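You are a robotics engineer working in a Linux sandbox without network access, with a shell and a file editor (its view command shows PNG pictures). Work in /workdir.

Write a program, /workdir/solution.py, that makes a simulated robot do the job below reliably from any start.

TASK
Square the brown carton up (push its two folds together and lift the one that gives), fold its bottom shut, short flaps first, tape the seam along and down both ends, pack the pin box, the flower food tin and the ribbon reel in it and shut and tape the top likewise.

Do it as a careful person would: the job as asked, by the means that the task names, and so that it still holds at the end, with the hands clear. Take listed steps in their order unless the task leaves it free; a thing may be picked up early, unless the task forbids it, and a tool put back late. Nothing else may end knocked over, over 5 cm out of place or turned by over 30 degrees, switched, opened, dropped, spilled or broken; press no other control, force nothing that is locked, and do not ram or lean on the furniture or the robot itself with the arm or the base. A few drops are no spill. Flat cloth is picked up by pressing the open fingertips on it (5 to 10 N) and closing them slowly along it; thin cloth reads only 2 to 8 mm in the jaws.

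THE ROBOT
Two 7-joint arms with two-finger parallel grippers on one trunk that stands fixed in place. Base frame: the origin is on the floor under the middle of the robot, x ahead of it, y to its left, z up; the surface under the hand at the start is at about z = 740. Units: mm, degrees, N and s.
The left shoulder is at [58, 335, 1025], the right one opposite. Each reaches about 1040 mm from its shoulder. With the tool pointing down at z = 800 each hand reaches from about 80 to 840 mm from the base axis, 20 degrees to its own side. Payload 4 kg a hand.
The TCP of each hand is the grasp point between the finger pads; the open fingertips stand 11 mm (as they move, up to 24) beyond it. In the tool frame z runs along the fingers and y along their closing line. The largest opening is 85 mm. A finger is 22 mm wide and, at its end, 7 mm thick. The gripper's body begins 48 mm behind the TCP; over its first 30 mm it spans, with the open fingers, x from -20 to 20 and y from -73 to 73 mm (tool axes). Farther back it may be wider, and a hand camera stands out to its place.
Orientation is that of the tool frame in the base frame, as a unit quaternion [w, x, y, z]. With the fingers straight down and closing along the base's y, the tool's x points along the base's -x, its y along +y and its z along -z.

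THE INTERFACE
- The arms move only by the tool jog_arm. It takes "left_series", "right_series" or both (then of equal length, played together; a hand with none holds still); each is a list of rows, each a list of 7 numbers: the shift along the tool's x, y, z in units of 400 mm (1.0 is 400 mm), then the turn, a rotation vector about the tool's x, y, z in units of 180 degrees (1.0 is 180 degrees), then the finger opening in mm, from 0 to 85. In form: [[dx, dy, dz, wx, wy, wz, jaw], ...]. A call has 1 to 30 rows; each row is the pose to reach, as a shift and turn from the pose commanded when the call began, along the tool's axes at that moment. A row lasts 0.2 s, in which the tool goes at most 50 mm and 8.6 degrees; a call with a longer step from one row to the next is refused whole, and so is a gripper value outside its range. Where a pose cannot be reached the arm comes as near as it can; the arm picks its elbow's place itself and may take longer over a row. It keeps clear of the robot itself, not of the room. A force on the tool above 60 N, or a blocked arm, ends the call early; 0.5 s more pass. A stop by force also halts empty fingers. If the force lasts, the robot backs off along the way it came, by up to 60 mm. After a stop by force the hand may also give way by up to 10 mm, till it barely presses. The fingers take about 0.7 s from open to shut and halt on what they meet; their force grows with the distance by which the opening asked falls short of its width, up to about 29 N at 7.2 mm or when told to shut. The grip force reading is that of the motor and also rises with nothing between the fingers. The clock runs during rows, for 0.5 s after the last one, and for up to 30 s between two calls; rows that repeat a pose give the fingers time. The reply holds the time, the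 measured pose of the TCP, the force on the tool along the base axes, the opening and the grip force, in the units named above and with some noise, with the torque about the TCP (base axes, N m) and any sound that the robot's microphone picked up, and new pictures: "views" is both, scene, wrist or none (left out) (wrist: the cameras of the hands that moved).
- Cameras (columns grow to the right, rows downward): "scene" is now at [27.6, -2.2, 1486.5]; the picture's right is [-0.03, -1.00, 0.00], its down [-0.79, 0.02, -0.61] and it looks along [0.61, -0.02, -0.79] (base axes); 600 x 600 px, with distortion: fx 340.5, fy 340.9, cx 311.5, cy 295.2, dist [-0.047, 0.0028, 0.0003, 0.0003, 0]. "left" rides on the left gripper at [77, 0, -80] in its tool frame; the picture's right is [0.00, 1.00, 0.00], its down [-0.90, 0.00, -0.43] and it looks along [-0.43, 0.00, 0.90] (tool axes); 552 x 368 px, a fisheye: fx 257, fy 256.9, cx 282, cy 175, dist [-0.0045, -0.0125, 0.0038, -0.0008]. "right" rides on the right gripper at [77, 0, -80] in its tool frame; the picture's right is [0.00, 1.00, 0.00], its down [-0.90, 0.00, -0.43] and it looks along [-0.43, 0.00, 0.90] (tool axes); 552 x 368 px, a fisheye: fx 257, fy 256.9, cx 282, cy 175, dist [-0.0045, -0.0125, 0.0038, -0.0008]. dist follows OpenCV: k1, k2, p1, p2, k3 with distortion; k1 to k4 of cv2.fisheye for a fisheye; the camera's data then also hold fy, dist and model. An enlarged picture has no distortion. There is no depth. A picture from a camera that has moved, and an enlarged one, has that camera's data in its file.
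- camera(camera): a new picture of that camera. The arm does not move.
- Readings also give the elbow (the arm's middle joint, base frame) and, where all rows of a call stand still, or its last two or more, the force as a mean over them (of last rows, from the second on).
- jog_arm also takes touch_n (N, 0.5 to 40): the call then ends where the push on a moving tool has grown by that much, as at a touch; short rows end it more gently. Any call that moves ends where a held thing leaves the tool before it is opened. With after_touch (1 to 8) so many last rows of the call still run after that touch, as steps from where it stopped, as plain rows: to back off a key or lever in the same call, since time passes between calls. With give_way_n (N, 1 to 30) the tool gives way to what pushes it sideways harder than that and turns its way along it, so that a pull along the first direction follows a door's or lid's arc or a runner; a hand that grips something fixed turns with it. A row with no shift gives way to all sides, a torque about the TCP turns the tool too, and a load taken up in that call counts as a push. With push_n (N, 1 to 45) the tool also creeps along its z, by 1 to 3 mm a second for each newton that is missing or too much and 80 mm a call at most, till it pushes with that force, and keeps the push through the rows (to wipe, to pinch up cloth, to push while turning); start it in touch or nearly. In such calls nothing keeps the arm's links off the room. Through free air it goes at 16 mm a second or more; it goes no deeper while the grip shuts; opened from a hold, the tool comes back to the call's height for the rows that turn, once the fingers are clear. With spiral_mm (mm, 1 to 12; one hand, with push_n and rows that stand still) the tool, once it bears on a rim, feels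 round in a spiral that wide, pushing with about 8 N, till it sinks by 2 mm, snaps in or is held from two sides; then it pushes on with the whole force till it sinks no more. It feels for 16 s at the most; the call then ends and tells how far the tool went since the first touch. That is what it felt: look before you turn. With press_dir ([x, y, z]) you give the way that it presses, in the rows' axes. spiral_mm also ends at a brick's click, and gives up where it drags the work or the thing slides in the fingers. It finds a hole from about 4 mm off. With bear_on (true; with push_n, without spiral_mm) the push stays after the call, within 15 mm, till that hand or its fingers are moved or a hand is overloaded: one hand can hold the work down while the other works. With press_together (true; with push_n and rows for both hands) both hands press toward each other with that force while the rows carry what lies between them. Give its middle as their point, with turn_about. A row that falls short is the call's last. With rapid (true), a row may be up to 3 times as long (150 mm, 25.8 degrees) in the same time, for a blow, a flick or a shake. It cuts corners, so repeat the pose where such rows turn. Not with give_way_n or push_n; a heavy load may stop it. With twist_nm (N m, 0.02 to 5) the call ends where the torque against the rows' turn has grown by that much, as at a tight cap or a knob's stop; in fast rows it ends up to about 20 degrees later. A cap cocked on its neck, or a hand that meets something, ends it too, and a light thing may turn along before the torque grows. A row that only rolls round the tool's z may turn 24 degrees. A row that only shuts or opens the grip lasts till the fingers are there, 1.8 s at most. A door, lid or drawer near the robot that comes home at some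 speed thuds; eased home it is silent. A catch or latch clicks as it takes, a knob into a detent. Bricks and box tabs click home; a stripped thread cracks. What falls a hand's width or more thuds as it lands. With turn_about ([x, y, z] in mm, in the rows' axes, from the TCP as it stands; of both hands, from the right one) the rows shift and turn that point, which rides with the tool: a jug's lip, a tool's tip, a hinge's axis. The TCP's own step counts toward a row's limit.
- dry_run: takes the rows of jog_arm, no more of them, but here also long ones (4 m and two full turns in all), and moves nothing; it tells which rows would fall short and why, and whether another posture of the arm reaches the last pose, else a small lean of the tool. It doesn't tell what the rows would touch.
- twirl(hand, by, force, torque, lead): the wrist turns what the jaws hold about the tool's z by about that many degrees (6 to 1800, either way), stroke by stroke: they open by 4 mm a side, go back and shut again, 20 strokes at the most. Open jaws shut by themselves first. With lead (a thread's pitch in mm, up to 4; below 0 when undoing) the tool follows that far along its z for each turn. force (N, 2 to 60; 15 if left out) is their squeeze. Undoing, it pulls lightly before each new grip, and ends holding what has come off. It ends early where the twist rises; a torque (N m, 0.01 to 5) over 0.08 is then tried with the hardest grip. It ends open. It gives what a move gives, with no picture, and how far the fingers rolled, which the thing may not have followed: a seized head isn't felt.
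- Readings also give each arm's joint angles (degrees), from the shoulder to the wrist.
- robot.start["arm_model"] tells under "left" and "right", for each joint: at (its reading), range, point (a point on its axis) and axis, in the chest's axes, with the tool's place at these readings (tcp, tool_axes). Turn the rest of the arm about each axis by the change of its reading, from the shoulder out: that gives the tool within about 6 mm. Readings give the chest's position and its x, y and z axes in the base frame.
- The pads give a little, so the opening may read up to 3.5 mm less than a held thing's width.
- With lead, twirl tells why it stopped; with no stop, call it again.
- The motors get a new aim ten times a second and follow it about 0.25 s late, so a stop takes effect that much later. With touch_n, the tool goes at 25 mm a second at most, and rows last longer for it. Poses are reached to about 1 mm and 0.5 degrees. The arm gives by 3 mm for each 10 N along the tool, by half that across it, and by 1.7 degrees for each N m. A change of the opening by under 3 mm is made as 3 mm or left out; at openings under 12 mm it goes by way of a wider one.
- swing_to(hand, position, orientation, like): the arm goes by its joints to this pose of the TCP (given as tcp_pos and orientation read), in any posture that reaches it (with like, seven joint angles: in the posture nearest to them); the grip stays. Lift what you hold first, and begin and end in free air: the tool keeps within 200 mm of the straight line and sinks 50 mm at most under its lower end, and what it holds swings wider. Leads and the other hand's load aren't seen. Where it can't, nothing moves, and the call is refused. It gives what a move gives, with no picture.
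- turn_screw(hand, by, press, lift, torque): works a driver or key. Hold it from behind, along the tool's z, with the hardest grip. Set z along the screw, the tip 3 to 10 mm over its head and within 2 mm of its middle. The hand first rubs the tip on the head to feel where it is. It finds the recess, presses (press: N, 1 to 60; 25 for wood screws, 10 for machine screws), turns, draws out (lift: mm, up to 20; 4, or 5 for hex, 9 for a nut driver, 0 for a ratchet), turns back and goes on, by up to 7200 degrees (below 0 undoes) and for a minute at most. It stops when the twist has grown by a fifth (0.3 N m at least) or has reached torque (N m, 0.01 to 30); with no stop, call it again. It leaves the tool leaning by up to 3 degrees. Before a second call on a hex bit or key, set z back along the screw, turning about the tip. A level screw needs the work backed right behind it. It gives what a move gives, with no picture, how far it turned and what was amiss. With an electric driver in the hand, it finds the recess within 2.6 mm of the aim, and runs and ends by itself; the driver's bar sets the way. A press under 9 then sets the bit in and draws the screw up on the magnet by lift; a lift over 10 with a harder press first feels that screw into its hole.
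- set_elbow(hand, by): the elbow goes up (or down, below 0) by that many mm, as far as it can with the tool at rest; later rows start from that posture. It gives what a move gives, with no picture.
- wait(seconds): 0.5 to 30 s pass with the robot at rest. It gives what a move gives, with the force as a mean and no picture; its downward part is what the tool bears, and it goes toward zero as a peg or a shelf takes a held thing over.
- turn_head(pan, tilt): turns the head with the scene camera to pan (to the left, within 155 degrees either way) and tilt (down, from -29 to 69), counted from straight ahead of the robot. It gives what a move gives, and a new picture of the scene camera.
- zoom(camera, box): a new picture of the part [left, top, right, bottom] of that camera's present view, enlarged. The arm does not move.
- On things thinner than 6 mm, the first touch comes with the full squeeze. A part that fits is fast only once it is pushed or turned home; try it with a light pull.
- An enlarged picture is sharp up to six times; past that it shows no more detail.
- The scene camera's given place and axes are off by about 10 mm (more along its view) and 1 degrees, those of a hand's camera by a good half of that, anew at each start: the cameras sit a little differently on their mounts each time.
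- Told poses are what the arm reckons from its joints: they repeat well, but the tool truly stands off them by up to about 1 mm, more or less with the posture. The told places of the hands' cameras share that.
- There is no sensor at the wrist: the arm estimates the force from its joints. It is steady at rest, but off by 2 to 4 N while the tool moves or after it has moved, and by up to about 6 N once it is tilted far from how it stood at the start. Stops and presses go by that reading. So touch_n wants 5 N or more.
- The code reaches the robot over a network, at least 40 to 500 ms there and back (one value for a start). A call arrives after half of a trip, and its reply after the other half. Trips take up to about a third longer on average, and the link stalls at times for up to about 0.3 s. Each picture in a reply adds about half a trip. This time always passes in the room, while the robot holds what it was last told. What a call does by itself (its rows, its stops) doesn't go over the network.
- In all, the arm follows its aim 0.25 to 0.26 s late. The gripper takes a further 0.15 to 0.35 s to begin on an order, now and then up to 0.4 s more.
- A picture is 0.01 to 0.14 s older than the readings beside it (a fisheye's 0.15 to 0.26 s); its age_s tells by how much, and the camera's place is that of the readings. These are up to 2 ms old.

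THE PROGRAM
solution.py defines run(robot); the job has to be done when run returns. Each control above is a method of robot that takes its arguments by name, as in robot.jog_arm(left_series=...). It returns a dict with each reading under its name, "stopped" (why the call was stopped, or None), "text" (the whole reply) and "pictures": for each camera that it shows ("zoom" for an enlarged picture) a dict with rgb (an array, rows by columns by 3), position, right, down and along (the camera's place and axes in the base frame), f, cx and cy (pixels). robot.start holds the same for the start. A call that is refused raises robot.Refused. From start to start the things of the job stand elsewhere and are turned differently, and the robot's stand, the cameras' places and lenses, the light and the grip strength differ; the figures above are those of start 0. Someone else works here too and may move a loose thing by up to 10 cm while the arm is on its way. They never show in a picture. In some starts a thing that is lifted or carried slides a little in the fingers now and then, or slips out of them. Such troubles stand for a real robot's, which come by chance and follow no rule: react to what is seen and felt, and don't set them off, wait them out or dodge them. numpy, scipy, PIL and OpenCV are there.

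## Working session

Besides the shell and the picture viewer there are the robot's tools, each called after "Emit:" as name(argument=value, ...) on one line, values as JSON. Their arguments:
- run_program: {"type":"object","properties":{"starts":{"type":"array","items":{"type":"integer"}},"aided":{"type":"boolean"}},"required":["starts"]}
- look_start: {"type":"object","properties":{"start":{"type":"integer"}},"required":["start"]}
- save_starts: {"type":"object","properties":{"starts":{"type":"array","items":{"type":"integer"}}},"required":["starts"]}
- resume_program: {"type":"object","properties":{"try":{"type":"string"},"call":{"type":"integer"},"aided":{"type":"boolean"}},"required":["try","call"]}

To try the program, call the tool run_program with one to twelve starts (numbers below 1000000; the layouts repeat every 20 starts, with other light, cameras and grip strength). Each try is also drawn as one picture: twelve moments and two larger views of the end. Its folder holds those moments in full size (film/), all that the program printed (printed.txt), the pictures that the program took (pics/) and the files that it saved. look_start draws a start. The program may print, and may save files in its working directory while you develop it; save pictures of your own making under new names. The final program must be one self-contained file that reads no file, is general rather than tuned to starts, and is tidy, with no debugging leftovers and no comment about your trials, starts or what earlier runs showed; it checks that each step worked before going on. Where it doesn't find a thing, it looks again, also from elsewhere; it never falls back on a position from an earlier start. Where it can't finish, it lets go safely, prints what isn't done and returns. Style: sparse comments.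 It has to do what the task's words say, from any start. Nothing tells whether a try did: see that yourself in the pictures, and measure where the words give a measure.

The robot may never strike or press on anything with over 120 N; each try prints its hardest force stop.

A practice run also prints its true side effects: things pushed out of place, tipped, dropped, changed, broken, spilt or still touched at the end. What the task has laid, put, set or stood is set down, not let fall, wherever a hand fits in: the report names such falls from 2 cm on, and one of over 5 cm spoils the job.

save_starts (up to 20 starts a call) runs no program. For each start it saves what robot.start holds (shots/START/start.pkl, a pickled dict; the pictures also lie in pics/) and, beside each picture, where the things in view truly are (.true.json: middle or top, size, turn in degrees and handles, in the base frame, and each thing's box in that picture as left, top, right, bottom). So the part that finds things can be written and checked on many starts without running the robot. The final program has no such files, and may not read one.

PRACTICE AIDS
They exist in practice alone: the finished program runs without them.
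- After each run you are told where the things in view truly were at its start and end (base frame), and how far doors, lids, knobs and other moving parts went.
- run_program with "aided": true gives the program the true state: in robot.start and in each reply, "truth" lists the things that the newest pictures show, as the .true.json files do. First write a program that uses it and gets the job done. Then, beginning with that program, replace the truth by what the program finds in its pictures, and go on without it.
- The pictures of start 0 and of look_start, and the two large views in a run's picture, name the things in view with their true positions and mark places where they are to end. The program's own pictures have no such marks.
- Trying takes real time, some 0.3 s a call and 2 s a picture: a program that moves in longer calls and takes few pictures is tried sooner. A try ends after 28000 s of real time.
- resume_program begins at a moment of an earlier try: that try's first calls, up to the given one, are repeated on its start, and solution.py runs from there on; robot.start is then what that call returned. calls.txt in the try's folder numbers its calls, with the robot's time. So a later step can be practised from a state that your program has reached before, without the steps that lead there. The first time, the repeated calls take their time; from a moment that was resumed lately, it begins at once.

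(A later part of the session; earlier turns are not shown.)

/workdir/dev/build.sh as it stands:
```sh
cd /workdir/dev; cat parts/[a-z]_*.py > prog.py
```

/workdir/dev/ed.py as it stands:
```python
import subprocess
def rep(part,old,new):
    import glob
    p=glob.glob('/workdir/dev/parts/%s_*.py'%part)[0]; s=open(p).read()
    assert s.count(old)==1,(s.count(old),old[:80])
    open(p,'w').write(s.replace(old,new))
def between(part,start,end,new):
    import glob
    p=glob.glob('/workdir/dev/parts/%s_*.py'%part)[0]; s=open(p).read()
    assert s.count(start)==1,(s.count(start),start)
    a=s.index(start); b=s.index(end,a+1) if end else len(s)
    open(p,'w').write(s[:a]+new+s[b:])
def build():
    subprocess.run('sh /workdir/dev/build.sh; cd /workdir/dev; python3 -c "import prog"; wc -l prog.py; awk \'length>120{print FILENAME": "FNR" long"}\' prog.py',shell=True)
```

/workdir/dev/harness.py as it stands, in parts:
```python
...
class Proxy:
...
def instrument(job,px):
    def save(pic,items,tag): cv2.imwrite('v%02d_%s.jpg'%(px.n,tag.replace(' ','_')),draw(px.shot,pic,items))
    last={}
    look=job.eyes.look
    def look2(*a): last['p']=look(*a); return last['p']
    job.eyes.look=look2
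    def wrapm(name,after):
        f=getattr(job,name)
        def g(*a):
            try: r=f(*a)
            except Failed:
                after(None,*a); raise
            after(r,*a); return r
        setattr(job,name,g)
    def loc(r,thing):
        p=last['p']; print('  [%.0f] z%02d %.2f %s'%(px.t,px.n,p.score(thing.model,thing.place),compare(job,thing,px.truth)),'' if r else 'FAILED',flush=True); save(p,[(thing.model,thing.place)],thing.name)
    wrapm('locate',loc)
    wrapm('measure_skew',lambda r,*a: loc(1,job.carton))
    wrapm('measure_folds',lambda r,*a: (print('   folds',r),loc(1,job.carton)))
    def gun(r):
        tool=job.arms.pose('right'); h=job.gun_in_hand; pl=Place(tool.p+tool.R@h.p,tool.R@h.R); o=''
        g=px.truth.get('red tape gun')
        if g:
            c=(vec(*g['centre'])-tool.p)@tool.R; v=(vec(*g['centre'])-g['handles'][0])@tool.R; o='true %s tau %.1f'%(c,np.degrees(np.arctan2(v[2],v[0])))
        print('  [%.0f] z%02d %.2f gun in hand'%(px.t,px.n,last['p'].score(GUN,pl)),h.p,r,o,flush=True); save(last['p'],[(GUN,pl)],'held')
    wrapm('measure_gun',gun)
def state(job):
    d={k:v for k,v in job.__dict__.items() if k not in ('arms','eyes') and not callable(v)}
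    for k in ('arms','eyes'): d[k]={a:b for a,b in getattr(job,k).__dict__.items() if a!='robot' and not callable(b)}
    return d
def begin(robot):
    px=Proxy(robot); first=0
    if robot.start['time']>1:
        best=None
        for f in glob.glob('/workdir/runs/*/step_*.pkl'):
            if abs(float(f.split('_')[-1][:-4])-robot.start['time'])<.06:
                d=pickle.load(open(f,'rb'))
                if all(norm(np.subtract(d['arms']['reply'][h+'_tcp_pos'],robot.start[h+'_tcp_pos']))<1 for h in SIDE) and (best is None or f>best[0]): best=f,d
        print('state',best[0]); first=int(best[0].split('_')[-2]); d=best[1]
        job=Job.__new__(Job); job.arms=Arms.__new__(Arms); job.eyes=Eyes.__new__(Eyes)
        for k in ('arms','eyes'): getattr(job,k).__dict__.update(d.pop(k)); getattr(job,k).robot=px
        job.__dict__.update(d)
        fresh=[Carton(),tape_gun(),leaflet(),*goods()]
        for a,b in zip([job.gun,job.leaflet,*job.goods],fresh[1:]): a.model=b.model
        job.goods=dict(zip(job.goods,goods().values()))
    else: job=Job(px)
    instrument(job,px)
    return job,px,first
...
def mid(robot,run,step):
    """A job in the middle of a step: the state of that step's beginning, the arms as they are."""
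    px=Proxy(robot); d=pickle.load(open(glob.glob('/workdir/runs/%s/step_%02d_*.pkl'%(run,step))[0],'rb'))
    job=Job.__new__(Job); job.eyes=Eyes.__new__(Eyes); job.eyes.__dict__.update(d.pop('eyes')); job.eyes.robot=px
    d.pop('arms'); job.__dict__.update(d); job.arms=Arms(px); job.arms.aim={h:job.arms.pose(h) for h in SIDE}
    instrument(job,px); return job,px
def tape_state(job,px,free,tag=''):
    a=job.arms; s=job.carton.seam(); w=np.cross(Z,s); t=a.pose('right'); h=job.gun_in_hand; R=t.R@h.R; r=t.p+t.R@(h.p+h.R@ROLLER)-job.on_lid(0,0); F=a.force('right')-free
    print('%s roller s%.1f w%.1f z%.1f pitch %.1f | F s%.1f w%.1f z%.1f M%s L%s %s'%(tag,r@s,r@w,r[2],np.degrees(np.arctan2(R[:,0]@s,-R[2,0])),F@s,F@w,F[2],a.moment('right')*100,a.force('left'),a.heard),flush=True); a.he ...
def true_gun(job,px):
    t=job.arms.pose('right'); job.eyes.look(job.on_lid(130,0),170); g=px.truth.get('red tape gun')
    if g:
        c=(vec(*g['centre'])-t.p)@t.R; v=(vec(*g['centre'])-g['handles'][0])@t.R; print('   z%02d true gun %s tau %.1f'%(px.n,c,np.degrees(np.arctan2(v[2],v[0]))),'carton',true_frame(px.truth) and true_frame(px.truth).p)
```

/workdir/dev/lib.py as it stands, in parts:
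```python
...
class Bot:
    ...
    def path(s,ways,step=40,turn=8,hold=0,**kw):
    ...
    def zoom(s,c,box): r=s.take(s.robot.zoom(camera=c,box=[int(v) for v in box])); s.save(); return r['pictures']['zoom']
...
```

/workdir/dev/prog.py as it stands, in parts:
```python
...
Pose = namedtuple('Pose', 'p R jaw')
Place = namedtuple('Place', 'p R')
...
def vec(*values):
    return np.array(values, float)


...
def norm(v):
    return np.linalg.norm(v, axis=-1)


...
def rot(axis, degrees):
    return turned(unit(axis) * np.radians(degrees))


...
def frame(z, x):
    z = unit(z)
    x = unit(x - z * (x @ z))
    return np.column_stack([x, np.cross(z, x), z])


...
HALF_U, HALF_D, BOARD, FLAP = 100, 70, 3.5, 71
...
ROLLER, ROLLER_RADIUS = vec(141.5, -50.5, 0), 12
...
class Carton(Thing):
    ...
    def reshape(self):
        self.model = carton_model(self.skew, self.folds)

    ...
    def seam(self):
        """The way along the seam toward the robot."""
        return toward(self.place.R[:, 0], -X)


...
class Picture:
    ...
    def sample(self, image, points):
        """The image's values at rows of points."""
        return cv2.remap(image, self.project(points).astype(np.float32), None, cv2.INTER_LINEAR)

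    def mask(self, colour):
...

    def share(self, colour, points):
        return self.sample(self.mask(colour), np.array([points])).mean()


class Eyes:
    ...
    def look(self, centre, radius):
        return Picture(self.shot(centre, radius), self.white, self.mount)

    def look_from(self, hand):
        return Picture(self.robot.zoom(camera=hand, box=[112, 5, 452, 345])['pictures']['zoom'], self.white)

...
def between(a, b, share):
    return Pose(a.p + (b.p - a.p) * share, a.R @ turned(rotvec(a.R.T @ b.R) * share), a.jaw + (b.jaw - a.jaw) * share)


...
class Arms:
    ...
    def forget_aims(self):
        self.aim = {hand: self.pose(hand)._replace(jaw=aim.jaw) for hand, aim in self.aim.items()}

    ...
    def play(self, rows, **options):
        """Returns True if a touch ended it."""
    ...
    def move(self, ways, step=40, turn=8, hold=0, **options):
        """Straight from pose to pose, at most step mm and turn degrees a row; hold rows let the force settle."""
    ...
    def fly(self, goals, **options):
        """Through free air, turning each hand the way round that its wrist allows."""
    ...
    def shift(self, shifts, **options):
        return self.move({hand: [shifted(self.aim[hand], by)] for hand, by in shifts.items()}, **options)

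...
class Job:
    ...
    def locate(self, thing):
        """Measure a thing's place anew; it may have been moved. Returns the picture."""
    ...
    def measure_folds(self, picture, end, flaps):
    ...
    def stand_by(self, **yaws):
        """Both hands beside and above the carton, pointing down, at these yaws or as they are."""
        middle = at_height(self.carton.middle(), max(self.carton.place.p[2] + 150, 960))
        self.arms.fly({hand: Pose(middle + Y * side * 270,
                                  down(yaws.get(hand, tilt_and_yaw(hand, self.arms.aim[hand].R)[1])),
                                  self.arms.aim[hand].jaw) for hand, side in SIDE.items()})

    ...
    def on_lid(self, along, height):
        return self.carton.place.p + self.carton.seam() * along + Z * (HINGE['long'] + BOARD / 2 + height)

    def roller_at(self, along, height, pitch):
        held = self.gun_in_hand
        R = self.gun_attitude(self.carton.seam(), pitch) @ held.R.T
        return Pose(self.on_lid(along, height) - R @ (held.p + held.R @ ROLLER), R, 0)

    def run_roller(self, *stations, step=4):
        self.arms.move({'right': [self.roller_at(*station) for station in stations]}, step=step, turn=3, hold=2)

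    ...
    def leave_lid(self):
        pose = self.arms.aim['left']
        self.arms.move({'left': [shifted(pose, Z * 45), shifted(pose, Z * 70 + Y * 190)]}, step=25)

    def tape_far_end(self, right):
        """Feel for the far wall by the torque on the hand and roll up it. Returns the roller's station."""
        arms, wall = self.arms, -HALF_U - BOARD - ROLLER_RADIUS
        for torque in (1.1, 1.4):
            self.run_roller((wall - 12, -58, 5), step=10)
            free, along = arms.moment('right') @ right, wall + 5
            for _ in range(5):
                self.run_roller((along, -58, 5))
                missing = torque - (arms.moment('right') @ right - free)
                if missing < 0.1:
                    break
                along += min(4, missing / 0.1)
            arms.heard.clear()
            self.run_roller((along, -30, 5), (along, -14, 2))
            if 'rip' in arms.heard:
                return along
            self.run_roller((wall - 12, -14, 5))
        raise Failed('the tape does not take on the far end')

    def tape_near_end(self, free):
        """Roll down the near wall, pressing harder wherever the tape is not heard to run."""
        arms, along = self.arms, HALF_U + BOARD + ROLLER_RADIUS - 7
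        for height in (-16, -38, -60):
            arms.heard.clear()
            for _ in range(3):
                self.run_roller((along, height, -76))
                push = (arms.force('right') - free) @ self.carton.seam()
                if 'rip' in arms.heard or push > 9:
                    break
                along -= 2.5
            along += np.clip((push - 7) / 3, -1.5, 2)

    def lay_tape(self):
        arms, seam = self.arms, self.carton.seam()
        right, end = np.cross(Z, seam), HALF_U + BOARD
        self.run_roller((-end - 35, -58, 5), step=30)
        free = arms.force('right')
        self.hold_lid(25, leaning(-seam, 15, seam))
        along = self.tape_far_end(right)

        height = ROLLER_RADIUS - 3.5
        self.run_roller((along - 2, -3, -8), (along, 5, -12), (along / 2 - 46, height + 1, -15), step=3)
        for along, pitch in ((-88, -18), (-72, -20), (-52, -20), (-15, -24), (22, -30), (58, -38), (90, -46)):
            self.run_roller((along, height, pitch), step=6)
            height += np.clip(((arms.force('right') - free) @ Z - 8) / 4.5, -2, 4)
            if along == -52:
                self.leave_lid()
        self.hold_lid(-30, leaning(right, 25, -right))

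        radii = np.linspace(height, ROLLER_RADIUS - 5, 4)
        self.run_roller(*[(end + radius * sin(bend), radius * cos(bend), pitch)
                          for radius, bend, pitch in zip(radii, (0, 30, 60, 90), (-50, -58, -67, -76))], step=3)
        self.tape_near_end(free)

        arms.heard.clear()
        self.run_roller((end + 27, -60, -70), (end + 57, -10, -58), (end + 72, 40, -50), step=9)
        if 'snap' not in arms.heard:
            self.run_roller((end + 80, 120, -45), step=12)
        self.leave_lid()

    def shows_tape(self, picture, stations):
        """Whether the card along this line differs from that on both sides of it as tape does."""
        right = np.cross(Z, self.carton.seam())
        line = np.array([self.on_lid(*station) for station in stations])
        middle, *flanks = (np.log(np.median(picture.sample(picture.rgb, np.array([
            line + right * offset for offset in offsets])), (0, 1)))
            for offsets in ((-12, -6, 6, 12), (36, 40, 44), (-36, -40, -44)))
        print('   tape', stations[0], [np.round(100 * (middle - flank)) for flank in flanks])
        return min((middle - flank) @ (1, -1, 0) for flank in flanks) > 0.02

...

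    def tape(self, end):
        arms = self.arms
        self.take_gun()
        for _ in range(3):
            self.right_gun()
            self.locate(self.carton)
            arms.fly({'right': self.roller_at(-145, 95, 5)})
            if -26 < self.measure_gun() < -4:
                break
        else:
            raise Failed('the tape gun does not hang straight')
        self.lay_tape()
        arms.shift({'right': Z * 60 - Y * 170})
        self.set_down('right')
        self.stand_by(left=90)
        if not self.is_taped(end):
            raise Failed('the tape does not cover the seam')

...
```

```bash
cat > /workdir/solution.py <<'EOF'
import sys; sys.path.insert(0,'/workdir/dev')
from harness import *
def run(robot):
    job,px=mid(robot,'041_start0',6); a=job.arms; a.aim['right']=a.aim['right']._replace(jaw=0)
    job.carton.place=Place(vec(511.5,-135.7,861.5),job.carton.place.R)
    job.gun_in_hand=Place(vec(43,-17,-10.4),rot(Y,14.56)@np.diag([1.,-1,-1])); free=vec(-1.9,-.7,-5.2)
    def go(*p):
        job.run_roller(*p); tape_state(job,px,free,str(p[-1]))
    def press(*p,n=7):
        d=-job.carton.seam()@a.aim['right'].R
        a.move({'right':[job.roller_at(*s) for s in p]},step=4,turn=3,hold=2,push_n=n,press_dir=[float(x) for x in d]); print(px.last['text'].split('\n')[-3:]); tape_state(job,px,free,'press'+str(p[-1]))
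    tape_state(job,px,free); true_gun(job,px)
    go((100,8,-49)); go((108,7,-54),(113,2,-62),(115,-6,-72)); go((114,-16,-76))
    press((114,-16,-76))
    press((114,-38,-76))
    press((114,-60,-76))
    true_gun(job,px)
    a.forget_aims()
    for p in ((130,-60,-70),(160,-10,-58),(175,40,-50),(183,120,-45)): go(p)
    job.leave_lid()
    a.shift({'right':Z*60-Y*170}); job.eyes.look(job.on_lid(60,0),150)
    job.stand_by(left=90) if 0 else None
    wall=103.5
    a.fly({'left': Pose(job.on_lid(-wall - 30, 75), frame(-Z, -job.carton.seam()), 85)}, hold=1)
    job.eyes.look_from('left')
EOF
```

```text
(no output)
```

Emit:
resume_program(try="041_start0", call=147, aided=true)

```text
start 0: the program crashed; ended at 370 s after 16 calls; force stops 0; side effects: tape gun is still touched; picture: runs/042_start0/film.png
truly, at the start (base frame, mm): brown carton middle [439.0, -25.0, 742.0], turned -52.0 degrees; pin box middle [419.0, 228.0, 754.0], turned 4.0 degrees; brown carton inside top [404.0, -52.0, 813.0], turned -52.0 degrees; flower food tin middle [679.0, 79.0, 760.0], turned 15.0 degrees; ribbon reel middle [563.0, 179.0, 755.0], turned -91.0 degrees; brown carton back wall middle [525.0, -135.0, 751.0], turned to 178.0 degrees (shut 90.0, open 0.0); brown carton back bottom flap middle [457.0, -188.0, 751.0], turned to 0.0 degrees (shut 90.0, open 0.0); brown carton back top flap middle [593.0, -81.0, 751.0], turned to 0.0 degrees (shut 90.0, open 0.0); brown carton front bottom flap middle [371.0, -78.0, 742.0], turned to 0.0 degrees (shut 90.0, open 0.0); brown carton left bottom flap middle [355.0, -52.0, 748.0], turned to 0.0 degrees (shut 90.0, open 0.0); brown carton left wall middle [420.0, -1.0, 748.0], turned to 2.0 degrees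 (shut 90.0, open 0.0); brown carton left top flap middle [485.0, 50.0, 748.0], turned to 0.0 degrees (shut 90.0, open 0.0); red tape gun middle [548.0, -420.0, 769.0], turned 3.0 degrees; brown carton front top flap middle [507.0, 29.0, 742.0], turned to 0.0 degrees (shut 90.0, open 0.0); carton leaflet middle [883.0, -95.0, 873.0], turned -89.0 degrees
truly, at the end (base frame, mm): brown carton middle [522.0, -208.0, 861.0], turned 8.0 degrees; pin box middle [419.0, 228.0, 754.0], turned 4.0 degrees; brown carton inside top [512.0, -137.0, 906.0], turned 8.0 degrees; flower food tin middle [679.0, 79.0, 760.0], turned 15.0 degrees; ribbon reel middle [563.0, 179.0, 755.0], turned -91.0 degrees; red tape gun middle [264.0, -338.0, 1230.0], turned 6.0 degrees; brown carton right bottom flap middle [579.0, -127.0, 908.0], turned to 90.0 degrees (shut 90.0, open 0.0); brown carton right wall middle [615.0, -123.0, 861.0], turned to 88.7 degrees (shut 90.0, open 0.0); brown carton back bottom flap middle [510.0, -100.0, 912.0], turned to 90.3 degrees (shut 90.0, open 0.0); brown carton front bottom flap middle [517.0, -172.0, 912.0], turned to 90.2 degrees (shut 90.0, open 0.0); brown carton back wall middle [506.0, -65.0, 861.0], turned to 91.3 degrees (shut 90.0, open 0.0); brown carton left bottom flap middle [448.0, -146.0, 908.0], turned to 90.1 degrees (shut 90.0, open 0.0); brown carton back top flap middle [506.0, -65.0, 775.0], turned to 0.3 degrees (shut 90.0, open 0.0); brown carton left wall middle [413.0, -150.0, 861.0], turned to 88.7 degrees (shut 90.0, open 0.0); brown carton front top flap middle [522.0, -207.0, 775.0], turned to 0.9 degrees (shut 90.0, open 0.0); carton leaflet middle [883.0, -95.0, 873.0], turned -89.0 degrees
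truly, parts that move: brown carton back wall turns from 90 (shut) to 0 (open) degrees: 178 at the start, 45 to 178 on the way, 91.3 at the end; brown carton back bottom flap turns from 90 (shut) to 0 (open) degrees: 0 at the start, 0 to 90.3 on the way, 90.3 at the end; brown carton back top flap turns from 90 (shut) to 0 (open) degrees: 0 at the start, -0.6 to 0.7 on the way, 0.3 at the end; brown carton front bottom flap turns from 90 (shut) to 0 (open) degrees: 0 at the start, 0 to 90.3 on the way, 90.2 at the end; brown carton left bottom flap turns from 90 (shut) to 0 (open) degrees: 0 at the start, 0 to 161.7 on the way, 90.1 at the end; brown carton left wall turns from 90 (shut) to 0 (open) degrees: 2 at the start, 2 to 135 on the way, 88.7 at the end; brown carton left top flap turns from 90 (shut) to 0 (open) degrees: 0 at the start, 0 to 0.4 on the way, 0.3 at the end; brown carton front top flap turns from 90 (shut) to 0 (open) degrees: 0 at the start, 0 to 1.8 on the way, 0.9 at the end
3.9] []
['chest position: [-0.2, -0.1, 1025.0]', 'chest axes: [[1.0, 0.0, 0.0003], [0.0, 1.0, 0.0], [-0.0003, 0.0, 1.0]]', 'head pan, tilt: [-9.9, 50.0]']
press(114, -16, -76) roller s114.1 w-1.1 z-20.0 pitch -74.7 | F s2.1 w1.3 z1.0 M[-26.  59. -36.] L[ 1.4  0.3 13.8] []
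['chest axes: [[1.0, 0.0, 0.0003], [0.0, 1.0, 0.0], [-0.0003, 0.0, 1.0]]', 'head pan, tilt: [-9.9, 50.0]', 'heard: rip']
press(114, -38, -76) roller s112.7 w-1.6 z-42.6 pitch -74.2 | F s3.3 w0.4 z1.4 M[-27.  87.   9.] L[ 1.9 -0.3 13.5] ['rip']
['chest position: [-0.2, -0.1, 1025.0]', 'chest axes: [[1.0, 0.0, 0.0003], [0.0, 1.0, 0.0], [-0.0003, 0.0, 1.0]]', 'head pan, tilt: [-9.9, 50.0]']
press(114, -60, -76) roller s112.2 w-1.5 z-65.3 pitch -74.2 | F s5.7 w1.5 z1.5 M[-18.  83. -34.] L[ 2.2 -0.4 13.1] []
   z02 true gun [ 43.1 -17.  -10.9] tau -15.2 carton [ 512.7 -137.9  861. ]
(130, -60, -70) roller s126.2 w0.7 z-56.6 pitch -71.2 | F s-2.1 w0.9 z-0.6 M[ 16.  58. -25.] L[ 1.8 -0.2 13.3] []
(160, -10, -58) roller s156.9 w1.2 z-7.1 pitch -59.3 | F s-0.4 w1.8 z-2.8 M[ 27.  78. -60.] L[ 1.9 -0.1 13.3] []
(175, 40, -50) roller s172.7 w0.9 z41.9 pitch -51.1 | F s-0.2 w1.3 z-2.7 M[ 32.  55. -50.] L[ 1.8 -0.1 13.3] ['snap']
(183, 120, -45) roller s183.3 w0.7 z121.7 pitch -46.0 | F s-0.9 w2.5 z-1.1 M[  7.  52. -59.] L[ 1.7  0.1 13.3] []
   ![370] fly:597 left hand out of reach, approached as far as the arm can: row 11 (row 11: joint 4 at its end (1 is at the shoulder); short by 5.0 mm and 2.0 degrees)
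Traceback (most recent call last):
  File "solution.py", line 24, in run
    a.fly({'left': Pose(job.on_lid(-wall - 30, 75), frame(-Z, -job.carton.seam()), 85)}, hold=1)
    ~~~~~^^^^^^^^^^^^^^^^^^^^^^^^^^^^^^^^^^^^^^^^^^^^^^^^^^^^^^^^^^^^^^^^^^^^^^^^^^^^^^^^^^^^^^^
  File "/workdir/dev/prog.py", line 597, in fly
    self.move(ways, step=48, turn=8.3, **options)
    ~~~~~~~~~^^^^^^^^^^^^^^^^^^^^^^^^^^^^^^^^^^^^
  File "/workdir/dev/prog.py", line 578, in move
    return self.play({hand: poses[1:] + poses[-1:] * hold for hand, poses in rows.items()}, **options)
           ~~~~~~~~~^^^^^^^^^^^^^^^^^^^^^^^^^^^^^^^^^^^^^^^^^^^^^^^^^^^^^^^^^^^^^^^^^^^^^^^^^^^^^^^^^^
  File "/workdir/dev/prog.py", line 561, in play
    raise Failed('a pose is out of reach')
prog.Failed: a pose is out of reach
```

```bash
cd /workdir/runs; head -12 042_start0/printed.txt | cut -c1-200; tail -n 3 042_start0/moves.txt | cut -c1-600; ls 042_start0/pics; cd ../dev; python3 - <<'EOF'
import cv2,glob
f=sorted(glob.glob('../runs/042_start0/pics/*zoom.png'))[-1]
cv2.imwrite('../m.png',cv2.imread(f))
EOF
```

```text
 roller s87.6 w0.1 z10.1 pitch -46.9 | F s-2.0 w0.7 z4.7 M[ 10.   1. -28.] L[ 1.3  0.7 14. ] []
   z01 true gun [ 43.5 -17.6 -10.1] tau -14.6 carton [ 511.7 -137.9  861. ]
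(100, 8, -49) roller s98.4 w-0.8 z9.5 pitch -49.5 | F s-3.7 w1.1 z6.7 M[ 17. -48.  -3.] L[ 1.1  0.5 13.9] []
(115, -6, -72) roller s117.1 w-0.3 z-7.7 pitch -71.4 | F s-1.0 w1.8 z1.0 M[-18.  36. -41.] L[ 1.3  0.4 13.9] []
(114, -16, -76) roller s116.5 w-0.0 z-18.7 pitch -74.9 | F s-0.8 w1.6 z-0.5 M[ -1.  54. -21.] L[ 1.2  0.4 13.9] []
['chest position: [-0.2, -0.1, 1025.0]', 'chest axes: [[1.0, 0.0, 0.0003], [0.0, 1.0, 0.0], [-0.0003, 0.0, 1.0]]', 'head pan, tilt: [-9.9, 50.0]']
press(114, -16, -76) roller s114.1 w-1.1 z-20.0 pitch -74.7 | F s2.1 w1.3 z1.0 M[-26.  59. -36.] L[ 1.4  0.3 13.8] []
['chest axes: [[1.0, 0.0, 0.0003], [0.0, 1.0, 0.0], [-0.0003, 0.0, 1.0]]', 'head pan, tilt: [-9.9, 50.0]', 'heard: rip']
press(114, -38, -76) roller s112.7 w-1.6 z-42.6 pitch -74.2 | F s3.3 w0.4 z1.4 M[-27.  87.   9.] L[ 1.9 -0.3 13.5] ['rip']
['chest position: [-0.2, -0.1, 1025.0]', 'chest axes: [[1.0, 0.0, 0.0003], [0.0, 1.0, 0.0], [-0.0003, 0.0, 1.0]]', 'head pan, tilt: [-9.9, 50.0]']
press(114, -60, -76) roller s112.2 w-1.5 z-65.3 pitch -74.2 | F s5.7 w1.5 z1.5 M[-18.  83. -34.] L[ 2.2 -0.4 13.1] []
   z02 true gun [ 43.1 -17.  -10.9] tau -15.2 carton [ 512.7 -137.9  861. ]
[364.6] leave_lid:1250 | l10 [540 66 998] F[-0.2 0.4 1.2] M[-10 -6 23] w55.9 q[-14 37 -53 84 10 56 -130] | (r F[-0.9 -3.1 -6.4])
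[367.0] | r5 [220 -345 1248] F[0.5 -0.4 -7.8] M[36 40 -11] w22.1 q[-92 41 -66 108 -42 117 -15]
[370.1] fly:597 | l14 [625 -84 981] F[1.2 -0.3 1.9] M[-3 23 -1] w84.8 q[34 69 -44 3 40 107 -60] | (r F[0.8 -1. -7.2]) !! left hand out of reach, approached as far as the arm can: row 11 (row 11: joint 4 at its end (1 is at the shoulder); short by 5.0 mm and 2.0 degrees)
182_zoom.json
182_zoom.png
190_zoom.json
190_zoom.png
198_zoom.json
198_zoom.png
```

View /workdir/m.png

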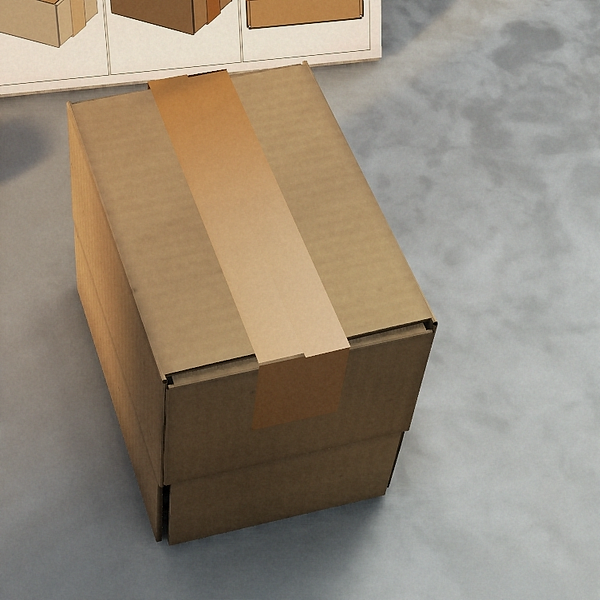

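```bash
cd /workdir/dev; python3 - <<'EOF'
from ed import *
between('f',"    def tape_near_end(self, free):","    def lay_tape(self):",'''    def tape_near_end(self):
        """Round the edge without catching on it, then roll down the near wall under a steady push."""
        arms, wall = self.arms, HALF_U + BOARD + ROLLER_RADIUS
        self.run_roller((wall - 7, 7, -54), (wall - 2, 2, -62), (wall, -6, -72), (wall - 1, -16, -76))
        inward = (-self.carton.seam() @ arms.aim['right'].R).tolist()
        heights = [-16] * 5 + [*range(-19, -59, -3)] + [-58] * 4
        arms.play({'right': [self.roller_at(wall - 1, height, -76) for height in heights]}, push_n=8, press_dir=inward)
        arms.forget_aims()

''')
between('f',"        radii = np.linspace(height, ROLLER_RADIUS - 5, 4)","        arms.heard.clear()\n        self.run_roller((end + 27",'''        self.run_roller((end - 3, height, -49))
        self.tape_near_end()

''')
between('f',"        print('   tape', stations[0]","    def tape(self, end):",'''        return min(norm(middle - flank) for flank in flanks) > 0.07

    def is_taped(self, end):
        carton = self.carton
        carton.folds[end] = [90] * 4
        carton.reshape()
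        picture = self.locate(carton)
        lines = [[(along, 0) for along in range(start, start + 60, 5)] for start in (-95, -30, 35)]
        lines.append([(HALF_U + BOARD, -depth) for depth in range(30, 42, 2)])
        shut = min(self.measure_folds(picture, end, (0, 2))) > 80
        return shut and all(self.shows_tape(picture, line) for line in lines)

''')
rep('c','''    def share(self, colour, points):
        return self.sample(self.mask(colour), np.array([points])).mean()

''','')
build()
EOF
python3 - <<'EOF'
import re
p='/workdir/dev/harness.py'; s=open(p).read()
s=s.replace("    wrapm('measure_gun',gun)\n","""    wrapm('measure_gun',gun)
    def tp(r,picture,stations):
        right=np.cross(Z,job.carton.seam()); line=np.array([job.on_lid(*q) for q in stations])
        m,*fl=(np.log(np.median(picture.sample(picture.rgb,np.array([line+right*o for o in os])),(0,1))) for os in ((-12,-6,6,12),(36,40,44),(-36,-40,-44)))
        print('   tape',stations[0],r,[np.round(100*(m-f)).astype(int).tolist() for f in fl])
    wrapm('shows_tape',tp)
""")
s=s.replace("a.model=b.model","a.model=b.model; a.discs=b.discs")
open(p,'w').write(s)
EOF
sed -n '/^class Picture/,/^class Eyes/p' prog.py | tail -8
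cat > /workdir/solution.py <<'EOF'
import sys; sys.path.insert(0,'/workdir/dev')
from harness import *
def run(robot): go(robot)
EOF
grep " 234.4 s" ../runs/041_start0/calls.txt
```

```text
1429 prog.py
            for yaw in range(0, max(thing.symmetry, 1), 60):
                R = rot(Z, yaw)
                start = Place(seed + R @ (thing.place.p - middle), R @ thing.place.R)
                places.append(self.fit(thing.model, start, min(radius * 0.7, 110), min(thing.symmetry, 33), finest=2))
        return self.fit(thing.model, self.best(thing.model, places), 8, min(thing.symmetry, 4))


class Eyes:
106 234.4 s jog_arm
```

Emit:
resume_program(try="041_start0", call=106, aided=true)

```text
start 0: the program ran to its end; ended at 763 s after 239 calls; force stops 0; side effects: none; picture: runs/043_start0/film.png
truly, at the start (base frame, mm): brown carton middle [439.0, -25.0, 742.0], turned -52.0 degrees; pin box middle [419.0, 228.0, 754.0], turned 4.0 degrees; brown carton inside top [404.0, -52.0, 813.0], turned -52.0 degrees; flower food tin middle [679.0, 79.0, 760.0], turned 15.0 degrees; ribbon reel middle [563.0, 179.0, 755.0], turned -91.0 degrees; brown carton back wall middle [525.0, -135.0, 751.0], turned to 178.0 degrees (shut 90.0, open 0.0); brown carton back bottom flap middle [457.0, -188.0, 751.0], turned to 0.0 degrees (shut 90.0, open 0.0); brown carton back top flap middle [593.0, -81.0, 751.0], turned to 0.0 degrees (shut 90.0, open 0.0); brown carton front bottom flap middle [371.0, -78.0, 742.0], turned to 0.0 degrees (shut 90.0, open 0.0); brown carton left bottom flap middle [355.0, -52.0, 748.0], turned to 0.0 degrees (shut 90.0, open 0.0); brown carton left wall middle [420.0, -1.0, 748.0], turned to 2.0 degrees (shut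 90.0, open 0.0); brown carton left top flap middle [485.0, 50.0, 748.0], turned to 0.0 degrees (shut 90.0, open 0.0); red tape gun middle [548.0, -420.0, 769.0], turned 3.0 degrees; brown carton front top flap middle [507.0, 29.0, 742.0], turned to 0.0 degrees (shut 90.0, open 0.0); carton leaflet middle [883.0, -95.0, 873.0], turned -89.0 degrees
truly, at the end (base frame, mm): brown carton middle [526.0, -206.0, 792.0], turned -169.0 degrees; pin box middle [457.0, -147.0, 761.0], turned 9.0 degrees; brown carton inside top [513.0, -135.0, 748.0], turned -169.0 degrees; flower food tin middle [524.0, -133.0, 765.0], turned 26.0 degrees; ribbon reel middle [584.0, -121.0, 762.0], turned -81.0 degrees; red tape gun middle [548.0, -418.0, 769.0], turned 4.0 degrees; orange napkin middle [424.0, -663.0, 760.0], its own corners [[451.0, -688.0, 745.0], [498.0, -729.0, 751.0], [360.0, -686.0, 753.0], [357.0, -595.0, 744.0]], 16% lying open; square dish middle [432.0, -660.0, 755.0], turned -90.0 degrees; brown carton front top flap middle [520.0, -171.0, 843.0], turned to 90.2 degrees (shut 90.0, open 0.0); brown carton right top flap middle [448.0, -147.0, 839.0], turned to 90.0 degrees (shut 90.0, open 0.0); brown carton right wall middle [413.0, -154.0, 792.0], turned to 89.7 degrees (shut 90.0, open 0.0); red rose middle [624.0, -615.0, 754.0], turned -63.0 degrees; brown carton back top flap middle [506.0, -100.0, 843.0], turned to 90.3 degrees (shut 90.0, open 0.0); brown carton left top flap middle [578.0, -123.0, 839.0], turned to 90.0 degrees (shut 90.0, open 0.0); taped posy middle [519.0, 676.0, 795.0], turned 90.0 degrees; brown carton front bottom flap middle [520.0, -171.0, 742.0], turned to 90.0 degrees (shut 90.0, open 0.0)
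truly, parts that move: brown carton back wall turns from 90 (shut) to 0 (open) degrees: 178 at the start, 45 to 178 on the way, 90.3 at the end; brown carton back bottom flap turns from 90 (shut) to 0 (open) degrees: 0 at the start, 0 to 90.3 on the way, 90 at the end; brown carton back top flap turns from 90 (shut) to 0 (open) degrees: 0 at the start, -0.8 to 90.4 on the way, 90.3 at the end; brown carton front bottom flap turns from 90 (shut) to 0 (open) degrees: 0 at the start, 0 to 90.3 on the way, 90 at the end; brown carton left bottom flap turns from 90 (shut) to 0 (open) degrees: 0 at the start, 0 to 161.7 on the way, 89.7 at the end; brown carton left wall turns from 90 (shut) to 0 (open) degrees: 2 at the start, 2 to 135 on the way, 89.7 at the end; brown carton left top flap turns from 90 (shut) to 0 (open) degrees: 0 at the start, 0 to 149.8 on the way, 90 at the end; brown carton front top flap turns from 90 (shut) to 0 (open) degrees: 0 at the start, 0 to 90.3 on the way, 90.2 at the end
/0 
== 11 fold the short top flaps  t=539.7 real=534
  [544] z21 0.90 carton [ 512.2 -135.2  792.8] yaw 179.2 skew 88 ERR [0.4 0.  0.8] [-0.  -0.  -0.2] true skew 88 folds 90/89/90/89 0/0/0/0 
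  [558] z22 1.20 carton [ 509.5 -134.8  792.8] yaw 89.6 skew 88 ERR [-0.3 -0.6  0.8] [-0.   0.  -0.9] true skew 88 folds ?/89/?/89 0/0/0/0 
  [564] z23 1.20 carton [ 509.5 -134.8  792.8] yaw 89.6 skew 88 ERR [-0.3 -0.6  0.8] [-0.   0.  -0.9] true skew 88 folds ?/89/90/89 0/0/0/0 
  [577] z24 1.29 carton [ 510.4 -137.6  792.8] yaw 89.3 skew 88 ERR [ 0.6 -0.6  0.8] [-0.   0.  -0.7] true skew 88 folds ?/?/?/89 0/82/0/80 
   folds [84, 81]
  [577] z24 1.33 carton [ 510.4 -137.6  792.8] yaw 89.4 skew 88 ERR [ 0.6 -0.6  0.8] [-0.   0.  -0.6] true skew 88 folds ?/?/?/89 0/82/0/80 
== 12 fold the long top flaps  t=577.1 real=589
  [585] z25 1.10 carton [ 510.4 -137.6  792.8] yaw 89.4 skew 88 ERR [ 0.6 -0.6  0.8] [-0.   0.  -0.6] true skew 88 folds 90/?/90/89 0/82/0/80 
  [601] z26 1.26 carton [ 512.  -135.7  792.8] yaw -170.3 skew 88 ERR [ 1.3 -0.4  0.8] [ 0.  -0.  -0.1] true skew 88 folds 90/?/90/? 0/82/0/80 
  [609] z27 1.29 carton [ 511.7 -135.7  792.8] yaw -170.3 skew 88 ERR [ 0.9 -0.4  0.8] [ 0.  -0.  -0.1] true skew 88 folds 90/?/90/89 0/82/0/80 
  [622] z28 1.20 carton [ 511.4 -134.4  792.8] yaw -169.7 skew 88 ERR [1.4 1.  0.8] [ 0.  -0.  -0.1] true skew 89 folds 90/?/90/? 45/86/45/86 
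   folds [45, 45]
  [622] z28 1.22 carton [ 510.6 -134.6  792.8] yaw -169.5 skew 88 ERR [0.6 0.8 0.8] [ 0.  -0.   0.1] true skew 89 folds 90/?/90/? 45/86/45/86 
== 13 tape the top  t=621.5 real=650
  [629] z29 1.08 tape gun [ 548.1 -418.9  769. ] yaw 4.1 ERR [0.1 1.1 0. ] 0.1 
  [649] z30 0.97 carton [ 511.8 -134.7  792.8] yaw -169.6 skew 88 ERR [1.7 0.7 0.8] [ 0. -0. -0.] true skew 89 folds ?/89/90/89 45/86/45/86 
  [652] z31 0.88 gun in hand [ 39.7 -17.  -10.3] -15.099647768451355 true [ 40.9 -16.7 -10.3] tau -15.0
  [757] z32 1.07 carton [ 514.8 -135.3  792.8] yaw -170.3 skew 88 ERR [1.7 0.1 0.8] [ 0.  -0.  -0.7] true skew 89 folds 90/?/90/? 90/90/90/90 
   folds [93, 90]
  [757] z32 1.12 carton [ 515.2 -137.   792.8] yaw -171.3 skew 88 ERR [ 2.1 -1.6  0.8] [ 0.  -0.  -1.7] true skew 89 folds 90/?/90/? 90/90/90/90 
   tape (-95, 0) True [[6, -9, -30], [9, -4, -24]]
   tape (-30, 0) True [[12, 8, 5], [13, 11, 9]]
   tape (35, 0) True [[14, 13, 17], [19, 19, 23]]
   tape (103.5, -30) True [[10, -5, -26], [18, 2, -20]]
== 14 take the hands away  t=756.9 real=908
== end t=762.9 real=913
```

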